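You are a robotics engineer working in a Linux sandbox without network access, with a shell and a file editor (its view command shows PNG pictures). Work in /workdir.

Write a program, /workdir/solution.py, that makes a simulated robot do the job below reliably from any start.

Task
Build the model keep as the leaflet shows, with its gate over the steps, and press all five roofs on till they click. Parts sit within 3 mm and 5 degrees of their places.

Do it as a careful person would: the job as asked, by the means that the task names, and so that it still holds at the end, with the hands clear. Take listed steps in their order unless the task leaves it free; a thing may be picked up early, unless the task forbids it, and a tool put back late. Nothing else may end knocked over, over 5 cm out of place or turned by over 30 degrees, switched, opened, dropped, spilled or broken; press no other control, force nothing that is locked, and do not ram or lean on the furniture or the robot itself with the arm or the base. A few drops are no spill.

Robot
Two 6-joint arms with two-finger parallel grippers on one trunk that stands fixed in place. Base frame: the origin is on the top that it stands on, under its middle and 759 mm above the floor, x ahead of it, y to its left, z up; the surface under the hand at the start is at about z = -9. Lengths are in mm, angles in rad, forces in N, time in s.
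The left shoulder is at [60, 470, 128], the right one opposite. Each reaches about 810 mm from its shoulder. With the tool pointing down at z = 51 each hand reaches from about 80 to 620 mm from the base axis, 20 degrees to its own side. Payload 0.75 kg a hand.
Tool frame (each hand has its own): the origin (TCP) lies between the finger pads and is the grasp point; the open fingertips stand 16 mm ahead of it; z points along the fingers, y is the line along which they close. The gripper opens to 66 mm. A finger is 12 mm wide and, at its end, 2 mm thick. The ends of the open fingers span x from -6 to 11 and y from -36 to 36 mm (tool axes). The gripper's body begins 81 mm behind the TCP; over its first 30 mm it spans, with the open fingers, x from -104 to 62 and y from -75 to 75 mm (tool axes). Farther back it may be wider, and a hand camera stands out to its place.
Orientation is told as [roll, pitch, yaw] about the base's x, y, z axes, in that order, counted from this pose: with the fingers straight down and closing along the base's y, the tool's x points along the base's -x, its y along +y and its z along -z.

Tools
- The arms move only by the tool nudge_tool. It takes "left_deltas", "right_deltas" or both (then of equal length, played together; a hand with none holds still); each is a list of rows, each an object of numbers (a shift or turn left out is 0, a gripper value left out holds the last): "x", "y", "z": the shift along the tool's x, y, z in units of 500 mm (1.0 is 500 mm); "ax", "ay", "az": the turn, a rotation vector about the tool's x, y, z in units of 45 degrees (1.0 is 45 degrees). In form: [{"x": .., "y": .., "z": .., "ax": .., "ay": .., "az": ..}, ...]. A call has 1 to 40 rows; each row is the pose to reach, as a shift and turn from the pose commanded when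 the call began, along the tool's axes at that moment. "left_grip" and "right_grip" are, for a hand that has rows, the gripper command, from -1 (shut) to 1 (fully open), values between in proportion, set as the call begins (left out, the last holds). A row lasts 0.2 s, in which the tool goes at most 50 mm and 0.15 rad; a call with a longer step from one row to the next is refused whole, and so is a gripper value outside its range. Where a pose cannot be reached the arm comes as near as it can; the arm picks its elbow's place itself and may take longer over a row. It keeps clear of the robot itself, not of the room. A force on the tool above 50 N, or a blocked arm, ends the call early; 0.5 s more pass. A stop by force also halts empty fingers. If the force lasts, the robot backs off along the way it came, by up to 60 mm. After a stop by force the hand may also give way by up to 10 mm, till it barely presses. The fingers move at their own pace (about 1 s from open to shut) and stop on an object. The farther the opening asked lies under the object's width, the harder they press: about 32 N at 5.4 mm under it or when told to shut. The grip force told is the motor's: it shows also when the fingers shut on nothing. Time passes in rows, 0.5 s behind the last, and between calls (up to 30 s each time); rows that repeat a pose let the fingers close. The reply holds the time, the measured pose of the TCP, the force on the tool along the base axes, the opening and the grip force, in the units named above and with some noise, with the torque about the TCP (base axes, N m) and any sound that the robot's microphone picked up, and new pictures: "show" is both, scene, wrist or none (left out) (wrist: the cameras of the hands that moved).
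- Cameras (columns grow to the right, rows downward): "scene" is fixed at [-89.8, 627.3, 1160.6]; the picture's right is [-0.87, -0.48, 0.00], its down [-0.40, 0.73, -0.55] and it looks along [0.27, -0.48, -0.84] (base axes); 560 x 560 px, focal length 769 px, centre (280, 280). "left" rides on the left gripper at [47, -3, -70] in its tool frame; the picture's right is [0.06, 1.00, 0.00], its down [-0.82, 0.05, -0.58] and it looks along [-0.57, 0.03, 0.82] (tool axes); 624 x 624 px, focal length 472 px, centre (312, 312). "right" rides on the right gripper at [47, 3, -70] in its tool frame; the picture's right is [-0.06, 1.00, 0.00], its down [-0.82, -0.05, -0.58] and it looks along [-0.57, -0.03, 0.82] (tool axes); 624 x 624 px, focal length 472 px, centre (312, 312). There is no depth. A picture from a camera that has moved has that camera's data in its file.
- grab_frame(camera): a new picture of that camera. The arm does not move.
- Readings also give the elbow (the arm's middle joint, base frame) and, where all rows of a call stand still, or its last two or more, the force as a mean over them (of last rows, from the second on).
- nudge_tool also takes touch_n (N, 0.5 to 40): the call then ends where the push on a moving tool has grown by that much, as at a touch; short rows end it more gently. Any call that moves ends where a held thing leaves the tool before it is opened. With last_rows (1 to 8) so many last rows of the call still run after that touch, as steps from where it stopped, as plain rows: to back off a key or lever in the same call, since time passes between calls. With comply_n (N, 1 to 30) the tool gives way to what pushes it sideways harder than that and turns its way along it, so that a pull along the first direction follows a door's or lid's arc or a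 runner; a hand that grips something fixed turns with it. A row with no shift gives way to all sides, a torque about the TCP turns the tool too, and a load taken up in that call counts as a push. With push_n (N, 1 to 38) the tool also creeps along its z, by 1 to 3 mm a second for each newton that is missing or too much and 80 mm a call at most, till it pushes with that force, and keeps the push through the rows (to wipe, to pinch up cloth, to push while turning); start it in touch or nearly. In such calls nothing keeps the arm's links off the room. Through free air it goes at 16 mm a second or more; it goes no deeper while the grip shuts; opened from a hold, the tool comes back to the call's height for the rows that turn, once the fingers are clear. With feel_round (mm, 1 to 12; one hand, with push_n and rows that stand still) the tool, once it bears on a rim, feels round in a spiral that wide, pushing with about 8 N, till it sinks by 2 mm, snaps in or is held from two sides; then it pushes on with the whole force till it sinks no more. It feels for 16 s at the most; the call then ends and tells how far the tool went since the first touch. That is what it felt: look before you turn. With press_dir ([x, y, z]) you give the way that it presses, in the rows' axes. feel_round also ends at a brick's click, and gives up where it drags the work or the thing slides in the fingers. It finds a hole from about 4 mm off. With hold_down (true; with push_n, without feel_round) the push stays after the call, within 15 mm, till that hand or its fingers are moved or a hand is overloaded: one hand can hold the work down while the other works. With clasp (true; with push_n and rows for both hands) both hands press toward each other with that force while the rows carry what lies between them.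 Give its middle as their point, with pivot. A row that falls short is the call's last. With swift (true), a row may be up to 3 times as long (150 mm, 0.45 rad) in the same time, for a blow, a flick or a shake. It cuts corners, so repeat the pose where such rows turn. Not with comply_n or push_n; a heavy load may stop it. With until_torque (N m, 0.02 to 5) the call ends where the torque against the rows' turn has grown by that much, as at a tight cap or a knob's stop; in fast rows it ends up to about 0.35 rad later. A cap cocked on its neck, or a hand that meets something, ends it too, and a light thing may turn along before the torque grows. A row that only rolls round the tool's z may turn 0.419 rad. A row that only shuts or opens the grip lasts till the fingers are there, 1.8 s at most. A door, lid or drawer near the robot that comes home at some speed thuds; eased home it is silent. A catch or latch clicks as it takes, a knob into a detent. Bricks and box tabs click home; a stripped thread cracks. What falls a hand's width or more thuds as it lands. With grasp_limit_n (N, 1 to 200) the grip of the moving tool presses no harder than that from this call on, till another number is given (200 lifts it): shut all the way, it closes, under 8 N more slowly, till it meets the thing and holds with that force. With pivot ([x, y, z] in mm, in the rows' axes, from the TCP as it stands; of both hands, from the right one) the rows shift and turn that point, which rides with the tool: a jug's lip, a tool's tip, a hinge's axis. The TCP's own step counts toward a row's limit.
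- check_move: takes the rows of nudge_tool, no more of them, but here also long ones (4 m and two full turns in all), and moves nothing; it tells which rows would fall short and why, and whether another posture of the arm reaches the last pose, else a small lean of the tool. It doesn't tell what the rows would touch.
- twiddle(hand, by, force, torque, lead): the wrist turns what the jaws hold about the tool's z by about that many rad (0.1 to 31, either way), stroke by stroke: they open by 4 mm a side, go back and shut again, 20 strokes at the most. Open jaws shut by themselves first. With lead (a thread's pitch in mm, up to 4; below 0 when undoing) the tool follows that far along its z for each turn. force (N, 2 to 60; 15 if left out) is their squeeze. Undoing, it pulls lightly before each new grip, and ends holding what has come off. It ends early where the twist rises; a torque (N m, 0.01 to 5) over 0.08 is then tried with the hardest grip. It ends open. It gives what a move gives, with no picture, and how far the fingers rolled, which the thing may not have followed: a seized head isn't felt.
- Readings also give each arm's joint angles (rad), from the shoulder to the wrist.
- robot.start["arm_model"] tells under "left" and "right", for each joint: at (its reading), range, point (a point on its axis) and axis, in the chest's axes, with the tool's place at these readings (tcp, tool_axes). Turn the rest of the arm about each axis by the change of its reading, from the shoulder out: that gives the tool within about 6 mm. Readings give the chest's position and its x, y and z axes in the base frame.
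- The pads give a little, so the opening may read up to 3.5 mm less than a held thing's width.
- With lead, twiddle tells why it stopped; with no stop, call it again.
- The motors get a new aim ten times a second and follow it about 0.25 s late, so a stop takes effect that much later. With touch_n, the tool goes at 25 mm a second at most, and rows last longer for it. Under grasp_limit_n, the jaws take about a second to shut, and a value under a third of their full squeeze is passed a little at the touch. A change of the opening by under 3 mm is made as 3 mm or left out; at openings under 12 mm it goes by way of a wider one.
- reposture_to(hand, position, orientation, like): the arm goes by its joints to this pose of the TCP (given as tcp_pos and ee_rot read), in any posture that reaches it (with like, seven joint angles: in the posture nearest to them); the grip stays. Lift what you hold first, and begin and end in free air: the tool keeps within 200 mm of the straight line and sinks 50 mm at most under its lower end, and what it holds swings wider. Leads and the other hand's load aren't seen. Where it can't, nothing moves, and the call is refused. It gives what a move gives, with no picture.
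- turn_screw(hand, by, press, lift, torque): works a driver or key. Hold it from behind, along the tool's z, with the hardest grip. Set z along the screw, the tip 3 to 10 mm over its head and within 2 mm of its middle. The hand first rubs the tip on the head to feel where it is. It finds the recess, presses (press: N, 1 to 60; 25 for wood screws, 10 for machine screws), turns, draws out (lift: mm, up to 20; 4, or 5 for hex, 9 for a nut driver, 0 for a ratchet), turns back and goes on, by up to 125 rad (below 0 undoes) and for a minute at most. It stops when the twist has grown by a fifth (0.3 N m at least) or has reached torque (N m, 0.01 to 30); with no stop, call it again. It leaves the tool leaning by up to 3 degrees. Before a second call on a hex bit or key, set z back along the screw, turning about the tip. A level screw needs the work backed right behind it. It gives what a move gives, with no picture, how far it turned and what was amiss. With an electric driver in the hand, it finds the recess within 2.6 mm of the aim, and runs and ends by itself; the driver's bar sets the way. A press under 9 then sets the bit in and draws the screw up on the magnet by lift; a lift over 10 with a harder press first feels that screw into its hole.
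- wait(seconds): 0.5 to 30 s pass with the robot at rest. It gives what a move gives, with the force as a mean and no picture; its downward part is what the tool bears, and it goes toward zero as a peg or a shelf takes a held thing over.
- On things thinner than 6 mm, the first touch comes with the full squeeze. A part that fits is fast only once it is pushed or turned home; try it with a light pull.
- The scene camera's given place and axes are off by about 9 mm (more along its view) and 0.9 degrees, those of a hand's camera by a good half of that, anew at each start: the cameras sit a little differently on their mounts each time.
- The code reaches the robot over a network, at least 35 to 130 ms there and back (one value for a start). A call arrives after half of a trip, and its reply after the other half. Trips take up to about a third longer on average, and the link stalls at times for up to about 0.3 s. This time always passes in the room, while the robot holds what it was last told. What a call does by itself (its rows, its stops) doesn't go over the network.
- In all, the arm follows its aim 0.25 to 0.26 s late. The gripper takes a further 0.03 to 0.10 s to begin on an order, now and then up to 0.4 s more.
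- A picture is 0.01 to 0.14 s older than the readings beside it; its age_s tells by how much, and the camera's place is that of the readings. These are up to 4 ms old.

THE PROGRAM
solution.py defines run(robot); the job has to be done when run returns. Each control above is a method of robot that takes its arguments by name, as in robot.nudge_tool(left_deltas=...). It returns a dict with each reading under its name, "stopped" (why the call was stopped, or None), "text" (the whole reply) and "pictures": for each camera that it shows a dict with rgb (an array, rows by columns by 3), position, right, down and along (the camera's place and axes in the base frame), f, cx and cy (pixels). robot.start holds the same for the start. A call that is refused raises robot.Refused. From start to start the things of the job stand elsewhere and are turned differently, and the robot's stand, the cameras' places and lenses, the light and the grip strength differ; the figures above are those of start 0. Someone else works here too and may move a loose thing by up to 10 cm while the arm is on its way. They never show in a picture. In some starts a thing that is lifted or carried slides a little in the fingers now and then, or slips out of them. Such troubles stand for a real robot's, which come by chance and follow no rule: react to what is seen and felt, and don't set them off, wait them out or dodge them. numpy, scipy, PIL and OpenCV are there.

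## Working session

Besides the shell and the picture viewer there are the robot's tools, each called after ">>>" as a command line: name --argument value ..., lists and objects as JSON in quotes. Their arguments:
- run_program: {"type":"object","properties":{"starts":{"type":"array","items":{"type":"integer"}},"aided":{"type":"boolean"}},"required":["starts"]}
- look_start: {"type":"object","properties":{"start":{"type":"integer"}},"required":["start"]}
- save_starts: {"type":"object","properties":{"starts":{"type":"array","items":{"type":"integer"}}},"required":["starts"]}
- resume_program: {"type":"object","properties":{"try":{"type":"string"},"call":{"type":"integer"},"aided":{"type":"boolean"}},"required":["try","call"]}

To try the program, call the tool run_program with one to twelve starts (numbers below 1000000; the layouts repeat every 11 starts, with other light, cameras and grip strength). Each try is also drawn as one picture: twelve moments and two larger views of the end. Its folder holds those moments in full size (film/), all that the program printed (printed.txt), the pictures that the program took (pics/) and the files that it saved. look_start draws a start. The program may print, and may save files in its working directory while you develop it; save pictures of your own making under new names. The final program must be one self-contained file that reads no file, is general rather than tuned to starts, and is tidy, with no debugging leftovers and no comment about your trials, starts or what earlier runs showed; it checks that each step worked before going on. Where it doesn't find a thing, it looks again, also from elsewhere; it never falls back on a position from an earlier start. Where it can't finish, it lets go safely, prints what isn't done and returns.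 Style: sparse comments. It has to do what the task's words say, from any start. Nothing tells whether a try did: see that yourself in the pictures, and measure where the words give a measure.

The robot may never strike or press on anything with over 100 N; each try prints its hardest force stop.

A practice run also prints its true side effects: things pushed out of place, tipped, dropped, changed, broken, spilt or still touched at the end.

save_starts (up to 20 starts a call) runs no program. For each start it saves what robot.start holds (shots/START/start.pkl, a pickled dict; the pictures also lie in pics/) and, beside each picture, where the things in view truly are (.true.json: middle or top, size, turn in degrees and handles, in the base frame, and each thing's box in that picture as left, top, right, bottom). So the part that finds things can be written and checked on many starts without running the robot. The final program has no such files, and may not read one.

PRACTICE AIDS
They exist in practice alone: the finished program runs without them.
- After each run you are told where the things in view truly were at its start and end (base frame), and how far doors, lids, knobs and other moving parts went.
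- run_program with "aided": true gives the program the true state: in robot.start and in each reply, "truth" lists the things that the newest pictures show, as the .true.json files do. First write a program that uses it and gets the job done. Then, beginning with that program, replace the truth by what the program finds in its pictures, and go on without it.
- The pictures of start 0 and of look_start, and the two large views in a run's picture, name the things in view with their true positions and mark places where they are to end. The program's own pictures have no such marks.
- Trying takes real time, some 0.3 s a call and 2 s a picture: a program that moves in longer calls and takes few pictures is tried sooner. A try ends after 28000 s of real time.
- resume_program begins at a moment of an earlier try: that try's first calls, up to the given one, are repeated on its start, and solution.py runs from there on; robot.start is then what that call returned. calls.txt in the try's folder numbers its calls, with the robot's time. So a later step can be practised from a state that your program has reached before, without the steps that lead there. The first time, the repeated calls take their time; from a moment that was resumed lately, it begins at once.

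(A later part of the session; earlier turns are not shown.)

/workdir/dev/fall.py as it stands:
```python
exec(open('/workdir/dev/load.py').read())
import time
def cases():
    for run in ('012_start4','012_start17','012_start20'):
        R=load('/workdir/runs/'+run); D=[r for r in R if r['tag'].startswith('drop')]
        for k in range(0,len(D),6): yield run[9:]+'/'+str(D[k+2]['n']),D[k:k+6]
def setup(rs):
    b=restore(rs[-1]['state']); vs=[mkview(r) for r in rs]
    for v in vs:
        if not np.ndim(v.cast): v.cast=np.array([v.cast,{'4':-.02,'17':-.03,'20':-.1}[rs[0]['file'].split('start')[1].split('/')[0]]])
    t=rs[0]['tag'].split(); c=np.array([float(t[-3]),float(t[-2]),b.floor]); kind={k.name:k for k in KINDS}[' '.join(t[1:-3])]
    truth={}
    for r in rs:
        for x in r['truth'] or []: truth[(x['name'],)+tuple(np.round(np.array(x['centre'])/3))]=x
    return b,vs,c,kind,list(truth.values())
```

```bash
cd /workdir && cat src/g_room.py; for f in dev/hook.py dev/drop.py dev/ed.py dev/load.py dev/lg.sh dev/sum.sh; do echo "#### $f"; cat $f; done
```

```text
# ---------------------------------------------------------------- the workplace

SLOP = spread(0.12, 0.1, 0.6, 0.6)  # of a calibrated hand's pose
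LIFTS = (0, 20, 45, 75, 110, 150, 200)


def clearance(points, bodies, limit):
    gap = limit
    low, high = points.min(0) - limit, points.max(0) + limit
    for body in bodies:
        corners = body.corners
        if (corners.max(0) > low).all() and (corners.min(0) < high).all():
            gap = body.distance(points, gap)
    return gap


def overlaps(part, others, depth=2.0):
    return clearance(part.outside(np.vstack([part.shape.cloud, part.shape.cores])), others, 0) < -depth


class Workplace:
    """Where things are, and how the hands get about among them."""

    def __init__(self, robot):
        self.left, self.right = self.hands = Hand(robot, 'left'), Hand(robot, 'right')
        self.left.other, self.right.other = self.right, self.left
        self.base = Body('base', base_shape(), shift(290, -30, 15), scale=1.04)
        self.loose, self.built, self.fixed = [], [], [Body('trunk', trunk_shape())]
        self.fixed += [Body('plinth', plinth_shape(), shift(*hand.shoulder[:2])) for hand in self.hands]
        self.clutter = np.zeros((0, 3))  # points on rims, holders and whatever else is no part
        self.leads = []  # spots where something may have changed
        self.vantages = []  # headings from which the watching hand has looked at the present step
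        self.usual_match = 0.9

    @property
    def scale(self):
        return self.base.scale

    @property
    def floor(self):
        return self.base.at[2] - TRAY_DEPTH * self.scale

    @property
    def table(self):
        return self.base.at[2] - BASE_HEIGHT * self.scale

    @property
    def things(self):
        return [self.base] + self.built + self.loose

    def obstacles(self, but=None):
        return [body for body in self.things + self.fixed if body is not but]

    def missing(self, kind):
        return kind.count - sum(part.kind is kind for part in self.loose + self.built)

    def is_clear(self, hand, pose, bodies, gap):
        points = carry(pose, hand.cloud(FULL_OPENING))
        return points[:, 2].min() > self.floor + gap and clearance(points, bodies, gap + 1) > gap

    def route(self, hand, goal, opening):
        """Stations by which the hand, with what it holds, gets to the goal over all that is in the way."""
        cloud = hand.cloud(max(hand.opening, opening or 0))
        if hand.held:
            cloud = np.vstack([cloud, hand.wrist.inside(hand.held.outside(hand.held.shape.cloud))])
        bodies, arm = self.obstacles(hand.held), hand.other.solids()
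        berth = min(clearance(carry(pose, cloud), arm, 25) for pose in [hand.pose] + [goal] * bool(hand.other.held)) - 2
        ground = self.floor + max([12] + [np.ptp(kind.shape.corners[:, 2]) for kind in KINDS if self.missing(kind)])
        best = (4, None)
        for up, down in sorted(itertools.product(LIFTS, repeat=2), key=sum):
            first, second = shift(z=up) @ hand.pose, shift(z=down) @ goal
            if min(hand.room(first), hand.room(second)) < min(0, hand.room(hand.pose)):
                continue
            across, gap = [first] + hand.way(first, second, 15), 18
            for pose in across[-1:] + across:
                points = carry(pose, cloud)
                gap = min(clearance(points, bodies, gap), points[:, 2].min() - ground)
                if gap <= best[0]:
                    break
            else:
                poses = hand.way(second, goal, 25) + across + hand.way(hand.pose, first, 25)
                if all(clearance(carry(pose, cloud), arm, 25) > berth for pose in poses):
                    best = gap, [first] * (up > 0) + [second] * (down > 0) + [goal]
            if best[0] > 17:
                break
        return best[1]

    def clear_way(self, hand, goal, opening=None):
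        """The route, for which the other hand makes way if need be."""
        stations = self.route(hand, goal, opening)
        if stations or hand.other.held:
            return stations
        self.withdraw(hand.other)
        return self.route(hand, goal, opening)

    def travel(self, hand, goal, opening=None, make_way=True):
        stations = (self.clear_way if make_way else self.route)(hand, goal, opening)
        if not stations:
            raise Trouble('there is no free way for the hand')
        drifted, hand.trim = np.abs(hand.trim).max() > 0.012, np.zeros((2, 6))
        hand.move(*stations, opening=opening)
        if drifted:
            hand.reset(hand.pose)

    def withdraw(self, hand):
        self.vantages = []
        self.travel(hand, rest_pose(hand), make_way=False)

    def circle(self, centre, distance):
        """Views of a spot from all round."""
        hand, views = self.left if centre[1] > 0 else self.right, []
        outward = np.arctan2(*(centre - hand.shoulder)[1::-1])
        if np.linalg.norm((hand.other.wrist.at - centre)[:2]) < 300:
            self.withdraw(hand.other)
        for yaw in np.linspace(125, -125, 6) * DEG * hand.sign:
            for farther, lean in itertools.product((0, 40, 80, 120), (0, -12)):
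                pose = within_reach(hand, gaze(centre, outward + yaw, lean * DEG, distance + farther, 0.22))
                if self.is_clear(hand, pose, self.obstacles() + hand.other.solids(), 28):
                    self.travel(hand, pose, FULL_OPENING)
                    views.append(hand.look())
                    break
        return views

    def locate(self, views, part):
        """Fits a part to the views; returns its likeness, or nan if too little of it is in sight."""
        fit = Fit(views, [part], {part: part.doubt()}, self.things + part.holders(), tries=8)
        likeness = fit.likeness(part) if fit.count(part) > 80 else np.nan
        if not likeness > 0.45:
            fit.undo()
        return likeness - (0 if part.upright else 0.06)

    def resting(self, views, kind, centre, radius):
        """Guesses at parts of this kind that rest squarely on the level of the centre."""
        size = np.hypot(*carry(kind.rests[-1], kind.shape.corners)[:, :2].T).max()
        yaws = np.arange(-np.pi / kind.turns, np.pi / kind.turns, 3 / size) if kind.turns else [0]
        for rest in kind.rests:
            model = Part(kind, shift(*centre + rest[:3, 3] * (self.scale - 1)) @ rest, self.scale)
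            guesses, sure = [], []
            for _, pose in search(views, model, model.holders(), radius, yaws, 60):
                part = Part(kind, pose, self.scale)
                if len(guesses) < self.missing(kind) + 6 and not overlaps(part, self.things + sure):
                    guesses.append(part)
                    sure += [part] * (self.locate(views, part) > 0.65)
            yield from guesses

    def fallen(self, views, kind, relief):
        """Guesses at parts of this kind that lie any way."""
        parts = (Part(kind, pose, self.scale) for pose in relief.guesses(kind.shape, self.scale))
        for part in itertools.islice((part for part in parts if not overlaps(part, self.things, 5)), 30):
            Fit(views, [part], {part: spread(5, 5 if kind.turns else 0, 3, 3)}, self.things, tries=16)
            yield part

    def adopt(self, views, guesses, least):
        """Adds the right guesses to the loose parts, the clearest first, as they may hide the others."""
        parts = []
        for enough in np.linspace(0.8, least, 4):
            rated = [(self.locate(views, part), part) for part in guesses if self.missing(part.kind)]
            guesses = []
            for likeness, part in sorted((pair for pair in rated if pair[0] > 0.42), key=lambda pair: -pair[0]):
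                if self.missing(part.kind) and not overlaps(part, self.things) and part.corners[:, 2].min() > self.table - 4:
                    (parts if likeness > enough else guesses).append(part)
                    self.loose += [part] * (part in parts)
            if parts:
                free = {**{part: part.doubt() / 3 for part in parts}, **{view.wrist: SLOP for view in views}}
                Fit(views, parts, free, self.things, tries=1)
        for part in parts:
            if part.kind is DECK and roughness(views, part, 0) < roughness(views, part, QUARTER):
                part.local = part.local @ turn_z(QUARTER)
        return parts

    def scan(self, centre, radius, thorough):
        """Checks the loose parts round a spot, and seeks the missing ones there."""
        def near(points):
            return np.linalg.norm((points - centre)[..., :2], axis=-1) < radius

        def wanted():
            return [kind for kind in KINDS if self.missing(kind)]

        views = self.circle(np.r_[centre[:2], self.floor + 20], 130 + radius)
        if len(views) < 3:
            return
        guesses = [part for part in self.loose if near(part.at) and self.locate(views, part) < 0.58]
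        self.loose = [part for part in self.loose if part not in guesses]
        self.leads += [part.at for part in guesses]
        for kind, level in itertools.product(wanted(), [self.floor] + [self.table, self.base.at[2]] * thorough):
            guesses += self.resting(views, kind, np.r_[centre[:2], level], radius)
        self.adopt(views, guesses, 0.72 if thorough else 0.62)
        relief = Relief(views, np.r_[centre[:2], self.table - 2], radius, 140)
        while thorough and wanted():
            relief.erase(self.things)
            fallen = [part for kind in wanted() for part in self.fallen(views, kind, relief)]
            if not self.adopt(views, [part for part in guesses if part not in self.loose] + fallen, 0.62):
                break
        points = relief.tops[relief.tops[:, 2] > self.floor + 3]
        for body in self.things:
            points = points[body.shape.gaps(body.inside(points)) > 4]
        self.clutter = np.vstack([self.clutter[~near(self.clutter)], points])

    def survey(self):
        """Looks over the trays on both sides of the base, and keeps the hands off the leaflet behind them."""
        for hand in self.hands:
            self.scan(self.base.at + [45, 285 * hand.sign, 0], 200, thorough=False)
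        frame = turn_z(np.median([wrap(yaw_of(body.pose), QUARTER) for body in self.things]))
        rear = max(carry(inv(frame), body.corners)[:, 0].max() for body in self.things)
        self.fixed.append(Body('leaflet', leaflet_shape(), frame @ shift(rear + 25, frame[:3, 1] @ self.base.at, self.table)))
        self.seek()

    def seek(self):
        """Looks where something has changed, and then farther and farther off till no part is missing."""
        start = self.leads[0] if self.leads else self.base.at + [50, 250, 0]
        spots = [self.base.at + [x, y, 0] for x in (-60, 110) for y in range(-340, 341, 170)]
        spots.sort(key=lambda spot: np.linalg.norm(spot - start))
        seen = []
        while (self.leads and not seen) or (any(map(self.missing, KINDS)) and spots):
            spot = (self.leads or spots).pop(0)
            if all(np.linalg.norm((spot - other)[:2]) > 45 for other in seen):
                self.scan(spot, 125, thorough=True)
                seen.append(spot)
        self.leads = []

    def lose(self, part):
        self.leads.append(part.at)
        self.loose.remove(part)

    def look_at_keep(self):
        """Takes a picture with each hand, and brings the keep's and the hands' poses into line with them."""
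        views = [hand.look() for hand in self.hands]
        keep, start = [self.base] + self.built, self.base.local
        held = [hand.held for hand in self.hands if hand.held]

        def guesses():
            yield start, spread(0, 0.7, 1.5, 0.1)
            yield start, spread(0, 2, 5, 0.1)
            for _, pose in search(views, self.base, self.built, 110, np.arange(-30, 31, 2) * DEG, 3, held):
                yield pose, spread(0, 1, 2, 0.1)

        best = None
        for self.base.local, doubt in guesses():
            fit = Fit(views, keep, {self.base: doubt, **{view.wrist: SLOP for view in views}}, self.things)
            fit.undo()
            self.base.local = start
            if not best or fit.match(*keep) > best.match(*keep) + 0.01:
                best = fit
            if best.match(*keep) > self.usual_match - 0.04:
                break
        if best.match(*keep) < 0.65:
            raise Trouble('the keep is not to be seen')
        best.redo()
        self.usual_match = max(best.match(*keep), 0.8)
        return views


#### dev/hook.py


# ==== dev hooks
import pickle, time, traceback, sys
np.set_printoptions(suppress=True, linewidth=200, precision=1)
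_LOG = open('dev.txt', 'w'); _N = [0]; _T0 = time.time(); _B = []; _TAG = ['']
def log(*a): print(f'[{_N[0]}]', *a, file=_LOG, flush=True)
def _d(T): return untwist(T) / [DEG, DEG, DEG, 1, 1, 1]
class _Robot:
    def __init__(s, r): s.r = r; s.start = r.start; s.Refused = r.Refused
    def __getattr__(s, n):
        f = getattr(s.r, n)
        def g(**k):
            _N[0] += 1; o = f(**k); s.last = o
            if o.get('stopped'): log('  STOP time', o['time'], {h.side: (h.pose[:3, 3], o[h.side + '_tcp_pos'], h.held and h.held.name) for h in _B[0].hands if h.side + '_deltas' in k})
            for l in o.get('text', '').split('\n'):
                if not l.startswith(('time', 'left_', 'right_', 'chest', 'left joints', 'right joints', 'taken')) and l: log('  TEXT', l[:250])
            return o
        return g
def _state(b, full=False):
    bodies = b.things
    return dict(clutter=b.clutter[:len(b.clutter) * full].astype('f4'), fixed=[f.pose for f in b.fixed], scale=b.scale, stands={h.side: h.stand for h in b.hands}, casts={h.side: list(h.casts) for h in b.hands}, arms={h.side: (h.errors, h.mount, h.given_mount, h.aim, h.pose, h.opening, h.pinch.local) for h in b.hands},
                things=[(t.name, t.pose, 'built' if t in b.built else next((h.side for h in b.hands if h.held is t), 'loose'), bodies.index(t.parent) if t.parent in bodies else -1) for t in bodies])
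_look = Hand.look
def _dlook(s):
    v = _look(s); v.n = _N[0]
    pickle.dump(dict(n=v.n, side=s.side, q=s.q, wrist=s.wrist.local, mount=s.mount, opening=s.opening, truth=s.robot.last.get('truth'), tag=_TAG[0] + ' ' + sys._getframe(2).f_code.co_name, state=_state(_B[0])), open('views.pkl', 'ab'))
    return v
Hand.look = _dlook
_send = Hand.send
def _dsend(s, aims, opening=None, **k):
    q0 = s.q; who = [sys._getframe(i).f_code.co_name for i in (1, 2, 3)]
    try: _send(s, aims, opening, **k)
    finally:
        r = s.reply
        pickle.dump(dict(n=_N[0], side=s.side, q0=q0, aims=np.array(aims[-4:]), aim=s.inverse(s.aim), q=s.q, F=r[s.side + '_wrist_force'], M=r[s.side + '_ft_torque'], w=s.opening, who=who, held=s.held and s.held.name), open('moves.pkl', 'ab'))
        if getattr(s, 'goal', None) is not None: log('    ', who[0] if who[0] != 'move' else who[1], 'aim', (s.true_pose(aims[-1] + s.sag(aims[-1])) - s.goal)[:3, 3] @ _B[0].base.pose[:3, :3] if aims else '', 'at', (s.pose - s.goal)[:3, 3] @ _B[0].base.pose[:3, :3], 'F', np.array(r[s.side + '_wrist_force']), 'w', s.opening)
Hand.send = _dsend
_reset = Hand.reset
def _dreset(s, pose):
    _reset(s, pose); log('  reset', s.side, _d(inv(pose) @ s.pose))
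Hand.reset = _dreset
_init = Builder.__init__
def _dinit(s, robot):
    _B.append(s); _init(s, _Robot(robot))
Builder.__init__ = _dinit
_fit = Fit.__init__
def _dfit(s, views, bodies, free, *a, **k):
    _fit(s, views, bodies, free, *a, **k); who = sys._getframe(1).f_code.co_name
    if who not in ('locate', 'adopt', 'measure_mount', 'sight_base', 'fallen', 'measure_held'):
        log('  fit', who, bodies[0].name, s.count(*bodies), 'match %.2f' % s.match(*bodies), 'like %.2f' % s.likeness(bodies[0]), *[f'{n.name} {_d(inv(o) @ n.local)}' for n, o in s.origin.items()])
Fit.__init__ = _dfit
def _wrap(name, before=None, after=None):
    f = getattr(Builder, name, None)
    if f is None: return
    def g(s, *a, **k):
        if before: before(s, *a)
        try: o = f(s, *a, **k)
        except Trouble as t:
            if not hasattr(t, 'told'): t.told = 1; log('TROUBLE', name, t)
            raise
        finally:
            if name in ('lower', 'press'): a[0].goal = None
        if after: after(s, o, *a)
        return o
    setattr(Builder, name, g)
def _co(s, t, p):
    _TAG[0] = p.name; T = t.end @ t.tool
    if t.after: log('RELAY', t.after.hand.side, carry(t.after.tool, PAD), _d(t.after.tool), 'meet', _d(t.start))
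    log('==', p.name, t.hand.side, t.part.name, t.part.at, 'cost %.2f' % t.cost, 'lean %.0f' % (np.arcsin(-t.tool[2, 0]) / DEG), 'pinch', carry(t.tool, PAD), 'q', t.hand.joints(T), 'room %.2f' % t.hand.room(T), 't %.0f cpu %.0f' % (time.time() - _T0, time.process_time()))
    pickle.dump((_N[0], p.name, _state(s, True)), open('states.pkl', 'ab'))
_wrap('carry_out', _co)
_wrap('take', None, lambda s, o, t: log('  took w', t.hand.opening, 'of %.1f' % t.width, _d(shift(*-PAD) @ t.hand.pinch.local), t.hand.reply[t.hand.side + '_grip_force']))
Builder.press = (lambda f: lambda s, *a: f(*a))(Builder.press)
for _n in ('lower', 'press'): _wrap(_n, lambda s, h, goal, *a: setattr(h, 'goal', goal), lambda s, o, *a, _n=_n: log('  ' + _n, '->', a[0].snapped if o is None else round(o, 1)))
for _n in ('fill', 'seat', 'travel', 'inspect', 'deliver', 'compose', 'let_go', 'seek'): _wrap(_n)
_wrap('plan', lambda s, p: pickle.dump((_N[0], p.name, _state(s, True)), open('plans.pkl', 'ab')))
_wrap('press_slopes', lambda s, t: log('SLOPES'))
_wrap('watch', None, lambda s, o, t, p: log('  watch', s.vantages, t.hand.other.pose[:3, 3], 'worker yaw %.0f' % (np.arctan2(*-(t.end @ t.tool)[1::-1, 0]) / DEG)))
_wrap('scan', lambda s, c, r: log('SCAN', c, r), lambda s, o, *a: log('missing', {k.name: s.missing(k) for k in KINDS if s.missing(k)}, 'clutter', len(s.clutter), 'cpu %.0f' % time.process_time()))
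def _like(s, v, p):
    f = Fit.__new__(Fit); _fit(f, v, [p], {p: spread()}, s.things + p.holders(), 1); return f.likeness(p)
_wrap('adopt', None, lambda s, o, v, *a: log('  found', *[f'{p.name} {p.at.round().tolist()} {yaw_of(p.pose) / DEG:.0f} t{np.arccos(min(1, p.pose[2, 2])) / DEG:.0f} L{_like(s, v, p):.2f};' for p in o]))
_wrap('measure_held', lambda s, h, v: setattr(h, 'was', h.held.pose), lambda s, o, h, v: log('  SLID' if np.abs(_d(inv(h.was) @ h.held.pose)).max() > 3 else '  held', h.held.name, _d(inv(h.was) @ h.held.pose), 'L%.2f' % _like(s, v, h.held)))
_adj = adjust; _M = [0]
def adjust(*a): _M[0] = _adj(*a); return _M[0]
_cal = calibrate
def calibrate(hands, base):
    m = _cal(hands, base); log('cal', m, _M[0], base.at, '%.1f %.4f' % (yaw_of(base.pose) / DEG, base.scale)); return m
_run = run
def run(robot):
    try: _run(robot)
    except Exception:
        log(traceback.format_exc()); print(traceback.format_exc()[-100:])
    log('END built', len(_B[0].built), 't %.0f cpu %.0f' % (time.time() - _T0, time.process_time())); print('built', len(_B[0].built))
#### dev/drop.py

_rng = None; _drops = set(); _skip = set()
_build = Builder.build
def _dbuild(s):
    global _rng
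    _rng = np.random.default_rng(int(s.left.robot.start['left_tcp_pos'][0] * 10) + int(s.left.robot.start['pictures']['left']['f'] * 100))
    names = [p.name for p in s.places]
    for group, chance in ((names[:4], .6), (names[4:8], .5), (names[8:9], .3), (names[9:13], .6), (names[13:14], .5), (names[14:18], .7), (names[18:19], .5), (names[19:], .6)):
        if _rng.random() < chance: _drops.add(str(_rng.choice(group)))
    _skip.update([str(_rng.choice(names[14:18])), 'big roof']); log('DROPS', _drops, _skip)
    _build(s)
Builder.build = _dbuild
_travel = Builder.travel
def _dtravel(s, hand, goal, *a, **k):
    if hand.held and _TAG[0] in _drops:
        _drops.discard(_TAG[0]); st = [hand.pose] + s.clear_way(hand, goal)
        way = [p for a_, b_ in zip(st, st[1:]) for p in hand.way(a_, b_, 28)]
        i = int(_rng.uniform(0.1, 0.65) * len(way)); aims = [hand.joints(p) - hand.sag(hand.joints(p)) for p in way]
        hand.send(aims[:i + 1]); log('INJECT', hand.held.name, hand.held.at)
        hand.send(aims[i + 1:i + 3], opening=hand.opening + 9); hand.grip(0); hand.astray = True
        raise Trouble('injected drop')
    _travel(s, hand, goal, *a, **k)
Builder.travel = _dtravel
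_press = Builder.press
def _dpress(s, hand, goal, give):
    if _TAG[0] in _skip and give < 3: return
    _press(s, hand, goal, give)
Builder.press = _dpress
#### dev/ed.py
def edit(path,*pairs):
    s=open('/workdir/'+path).read()
    for a,b in zip(pairs[::2],pairs[1::2]):
        if isinstance(a,tuple):
            i=s.index(a[0]); j=s.index(a[1],i+1) if a[1] else len(s); s=s[:i]+b+s[j:]
        else:
            assert a in s,(path,a); s=s.replace(a,b)
    open('/workdir/'+path,'w').write(s)
#### dev/load.py
exec(open('/workdir/dev/tools.py').read())
import json
def load(run):
    f=open(run+'/views.pkl','rb'); R=[]
    while True:
        try: R.append(pickle.load(f))
        except EOFError: break
    P=sorted([p for p in glob.glob(run+'/pics/*.png') if not os.path.basename(p).startswith('000')],key=lambda p:int(os.path.basename(p).split('_')[0]))
    if len(P)!=len(R): print('pics',len(P),'views',len(R))
    for r,p in zip(R,P): r['file']=p
    return R
FS={k:finger_shape(k) for k in (1,-1)}
def mkview(r):
    j=json.load(open(r['file'][:-4]+'.json'))
    rgb=cv2.imread(r['file'])[...,::-1]
    w=Body('wrist',None,r['wrist'].copy())
    v=View(dict(rgb=rgb,f=j['f'],cx=312,cy=312),w,r['mount'].copy(),[Body('finger',s,shift(y=k*r['opening']/2),w) for k,s in FS.items()])
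    v.n=r['n']; v.tag=r['tag']; v.side=r['side']
    return v
def plain(vs,cols=3,box=None,zoom=1):
    ims=[]
    for v in vs:
        im=draw(v,[],box,zoom); cv2.putText(im,f'{v.n} {v.tag}',(3,14),0,0.5,(0,255,255),1); ims.append(im)
    mont(ims,cols)
def seq(p):
    f=open(p,'rb'); R=[]
    while True:
        try: R.append(pickle.load(f))
        except EOFError: return R
class FakeRobot:
    start=pickle.load(open('/workdir/shots/0/start.pkl','rb'))
    class Refused(Exception): pass
def restore(st):
    b=Builder(FakeRobot()); S=b.base.scale=st['scale']; K={k.name:k for k in KINDS}
    for h in b.hands:
        h.errors,h.mount,h.given_mount,h.aim,h.pose,h.opening,h.pinch.local=st['arms'][h.side]
        h.stand=st.get('stands',{}).get(h.side,np.eye(4)); h.q=h.joints(h.pose); h.wrist.local=h.pose; h.casts=st.get('casts',{}).get(h.side,[0.04])
    bodies=[b.base]+[Part(K[n],T,S) for n,T,_,_ in st['things'][1:]]; b.base.local=st['things'][0][1]
    for p,(n,T,w,par) in list(zip(bodies,st['things']))[1:]:
        if par>=0: p.put(T,bodies[par])
        (b.built if w=='built' else b.loose).append(p)
        if w in('left','right'): h=getattr(b,w); h.load=Transfer(0,h,p,inv(T)@h.pose,h.opening,T,T); p.put(T,h.pinch)
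    b.clutter=st.get('clutter',b.clutter); b.fixed+=[Body('leaflet',leaflet_shape(),T) for T in st.get('fixed',[])[1:]]; b.places=leaflet_steps(b.base)
    for pl,p in zip(b.places,b.built): pl.part=p
    return b
def mkview(r,b=None):
    j=json.load(open(r['file'][:-4]+'.json')); pic=dict(rgb=cv2.imread(r['file'])[...,::-1],f=j['f'],cx=312,cy=312)
    if b is None and 'state' in r: b=restore(r['state'])
    if b is not None: h=getattr(b,r['side']); v=View(pic,h.wrist,h.mount,h.solids()[:2]+h.other.solids(),np.median(h.casts or [0],axis=0)); v.b=b
    else:
        w=Body('wrist',None,r['wrist'].copy()); v=View(pic,w,r['mount'].copy(),[Body('finger',s,shift(y=k*r['opening']/2),w) for k,s in FS.items()])
    v.n=r['n']; v.tag=r['tag']; v.side=r['side']
    return v
#### dev/lg.sh
# usage: lg.sh run from to
awk -v a=$2 -v b=$3 '/^\[/{n=substr($1,2,length($1)-2)+0; if(n>=a&&n<=b)print}' /workdir/runs/$1/dev.txt | grep -v Traceback | sed 's/ wrist \[.*//; s/  */ /g; s/\[ /[/g; s/ \]/]/g; s/ t [0-9]* cpu.*//' | cut -c1-${4:-150}
#### dev/sum.sh
# usage: sum.sh NNN
for d in /workdir/runs/$1_*; do echo "## $(basename $d) $(grep -h END $d/dev.txt)"; grep -h -E "TROUBLE|INJECT|SLID|SLOPES|RELAY|Error|missing \{'.*\}|cal False" $d/dev.txt | tail -n +2 | sed 's/  */ /g; s/\[ /[/g; s/ \]/]/g; s/; the commanded.*//' | cut -c1-${2:-90}; done
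```

```bash
cd /workdir && for f in /tmp/t10.py /tmp/t11.py /tmp/t38.py dev/tools.py; do echo "#### $f"; cat $f; done; ls runs
```

```text
#### /tmp/t10.py
exec(open('/workdir/dev/fall.py').read())
R=load('runs/'+sys.argv[1]); b=restore(R[18]['state']); it=iter([R[18:24],R[24:30]])
b.circle=lambda c,d:[mkview(r) for r in next(it)]
t=time.time(); b.survey(); print(time.time()-t,len(b.loose),len(b.clutter),b.fixed[1].at)
for pl in b.places:
    while not pl.part:
        t=time.time(); tr,to=b.plan(pl); print(pl.name[:16],'B' if to is not pl else '',tr.hand.side[0],'%.2f'%tr.cost,'l%.0f'%(np.arcsin(-tr.tool[2,0])/DEG),'%.1fs'%(time.time()-t),end=' | ')
        tr.part.put(to.pose,to.host)
        if to is pl: pl.part=tr.part; b.loose.remove(tr.part); b.built.append(tr.part)
#### /tmp/t11.py
exec(open('/workdir/dev/fall.py').read())
run=sys.argv[1]; f=f'/tmp/sv_{run}.pkl'; R=load('runs/'+run); b=restore(R[18]['state']); K={k.name:k for k in KINDS}
if not os.path.exists(f):
    it=iter([R[18:24],R[24:30]]); b.circle=lambda c,d:[mkview(r) for r in next(it)]; b.survey()
    pickle.dump(([(p.name,p.pose) for p in b.loose],b.clutter,b.fixed[1].pose),open(f,'wb'))
L,b.clutter,T=pickle.load(open(f,'rb')); b.loose=[Part(K[n],P,b.scale) for n,P in L]; b.fixed[1:]=[Body('leaflet',leaflet_shape(),T)]
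rng=np.random.default_rng(1)
for i,pl in enumerate(b.places):
    p=[p for p in b.loose if p.kind is pl.kind][0]
    if i in (3,6,7,12,13,17,18,19):
        out=[]
        while len(out)<8:
            T=turn_z(rng.uniform(0,6.3))@turn_y((125 if pl.clicks else 90)*DEG); p.put(T); C=p.corners
            p.put(shift(rng.uniform(200,420)-C[:,0].mean(),rng.uniform(100,380)*(1 if i<13 else -1)-C[:,1].mean(),b.floor-C[:,2].min())@T)
            if overlaps(p,b.obstacles(p),0) or p.distance(b.clutter,1)<0: continue
            t=time.time()
            try: tr,to=b.plan(pl); o=('R%.1f+%.1f z%.0f'%(tr.after.cost,tr.cost,tr.start[2,3]) if tr.after else ('B' if to is not pl else 'D')+'%.1f'%tr.cost)
            except Trouble: o='FAIL(%d)'%len(list(b.transfers([p],[p.pose],70,b.hands,15)))
            out.append(o+' %.0fs'%(time.time()-t))
        print(pl.name,' | '.join(out))
    p.put(pl.pose,pl.host); pl.part=p; b.loose.remove(p); b.built.append(p)
#### /tmp/t38.py
exec(open('/workdir/dev/load.py').read())
np.set_printoptions(precision=0)
for run,n in (('014_start9',669),('014_start7',201)):
    S=seq('/workdir/runs/'+run+'/plans.pkl'); s=[s for s in S if s[0]>=n][0]; b=restore(s[2]); pl=[p for p in b.places if p.name==s[1]][0]
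    P=[p for p in b.loose if p.kind is pl.kind]; print(run,P[0].at,P[0].pose[:3,2]*10)
    for h in b.hands:
        seen=set()
        for t in b.transfers(P,[P[0].pose],70,[h],15):
            k=tuple(carry(t.tool,PAD).round())
            if k not in seen: print('  ',h.side,np.array(k),'%.2f'%t.cost,(t.start@t.tool)[:3,2]*10)
            seen.add(k)
R=load('/workdir/runs/014_start7'); plain([mkview(r) for r in R if 188<r['n']<202][1:6:2],3,zoom=.8)
#### dev/tools.py
import sys, glob, pickle, os
os.environ.setdefault('OMP_NUM_THREADS','1'); os.environ.setdefault('OPENBLAS_NUM_THREADS','1')
for _f in sorted(glob.glob('/workdir/src/*.py')): exec(compile(open(_f).read(),_f,'exec'))
from scipy.spatial import cKDTree
import scipy.sparse as sp
np.set_printoptions(suppress=True,linewidth=200,precision=2)
def draw(view,traces,box=None,zoom=1,flip=True):
    x0,y0,x1,y1=box or (0,0,624,624)
    M=np.array([[zoom,0,-x0*zoom+(zoom-1)/2],[0,zoom,-y0*zoom+(zoom-1)/2]],float)
    im=cv2.warpAffine(np.ascontiguousarray(view.rgb[...,::-1]),M,(int(round((x1-x0)*zoom)),int(round((y1-y0)*zoom))),flags=cv2.INTER_CUBIC)
    for t in traces:
        if t.view is not view or not len(t.points): continue
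        if not hasattr(t,'offset'): t.probe(4)
        for p,s in zip(t.pixels,t.support()):
            q=(M@[p[0],p[1],1])*16
            cv2.circle(im,(int(q[0]),int(q[1])),18,(0,255,0) if s>.5 else (255,0,255),-1,cv2.LINE_AA,4)
    return np.ascontiguousarray(im[::-1,::-1]) if flip else im
def crop(view,traces,size=600,pad=15,show=True):
    P=np.vstack([t.pixels for t in traces if t.view is view]); c=(P.min(0)+P.max(0))/2; h=(P.max(0)-P.min(0)).max()/2+pad
    return draw(view,traces if show else [],(c[0]-h,c[1]-h,c[0]+h,c[1]+h),size/(2*h))
def mont(ims,cols=3,out='/workdir/pics/a.png'):
    ims=list(ims)
    while len(ims)%cols: ims.append(ims[0]*0)
    cv2.imwrite(out,np.vstack([np.hstack(ims[i:i+cols]) for i in range(0,len(ims),cols)]))
def fit_params(make,par,psig,pairs,free,others,reaches=(8,6,4,3,3,3),quiet=False):
    """make(par)->{name:shape}; pairs: (view, body)"""
    par=dict(par); p0=dict(par); keys=[k for k in par if psig.get(k,psig.get('*',0))>0]
    sig=np.array([psig.get(k,psig.get('*')) for k in keys]); nodes=list(free); total=np.zeros(len(keys)+6*len(nodes))
    for reach in reaches:
        S=make(par); SP=[make({**par,k:par[k]+1e-4}) for k in keys]
        for b in {b for v,b in pairs}|set(others):
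            if b.name in S: b.shape=S[b.name]
        JJ=[];TT=[]
        for v,b in pairs:
            t=Trace(v,b,others)
            if not len(t.points): continue
            t.probe(reach); J=np.zeros((len(t.points),len(total)),'f4')
            if b.name in S:
                eye=b.inside(v.camera.at); m0=b.shape.marks_from(eye); idx=cKDTree(m0[:,:6]).query(t.marks[:,:6])[1]
                for k in range(len(keys)):
                    m1=SP[k][b.name].marks_from(eye)
                    if len(m1)==len(m0): J[:,k]=(((m1-m0)[idx,:3]@b.pose[:3,:3].T)*b.scale*t.pull).sum(1)/1e-4*sig[k]
            for n in set(b.chain()+v.camera.chain())&set(nodes):
                k=len(keys)+6*nodes.index(n); J[:,k:k+6]=t.jacobian({n:free[n]})
            JJ.append(sp.csr_matrix(J));TT.append(t)
        J=sp.vstack(JJ).tocsr().astype(float); off=np.vstack([t.offset for t in TT]); st=np.vstack([t.strength for t in TT]); x=total*0; i=np.arange(len(off))
        for w in np.geomspace(max(reach/2,1.2),1.0,8):
            miss=off-(J@x)[:,None]; vote=st/(1+(miss/w)**2)**2; k=vote.argmax(1); wt=vote[i,k]/max(w,1.4)**2
            H=(J.T@sp.diags(wt)@J).toarray()+np.eye(len(x)); x=x+np.linalg.solve(H,J.T@(wt*miss[i,k])-total-x)
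        total+=x
        for k,n in enumerate(keys): par[n]+=x[k]*sig[k]
        for k,n in enumerate(nodes): n.local=n.local@twist(x[len(keys)+6*k:][:6]*free[n])
    sd=np.sqrt(np.diag(np.linalg.inv(H)))[:len(keys)]*sig
    if not quiet: print(' '.join(f'{k}={par[k]:.2f}({e:.2f})' for k,e in zip(keys,sd)),'| n',len(off),'match %.2f'%np.mean(np.concatenate([t.support() for t in TT])),'mad %.2f'%np.median(abs(miss[i,vote.argmax(1)])))
    return par,TT
002_start1
003_start0
004_start0
004_start2
005_start3
005_start4
005_start5
006_start5
007_start5
008_start0
008_start3
008_start5
009_start0
009_start1
009_start3
009_start5
010_start2
010_start4
010_start6
010_start7
011_start10
011_start11
011_start12
011_start13
011_start14
011_start15
011_start16
011_start4
011_start5
011_start6
011_start8
011_start9
012_start14
012_start17
012_start20
012_start4
013_start13
013_start14
013_start8
014_start2
014_start5
014_start7
014_start9
015_start13
015_start5
016_start5
```

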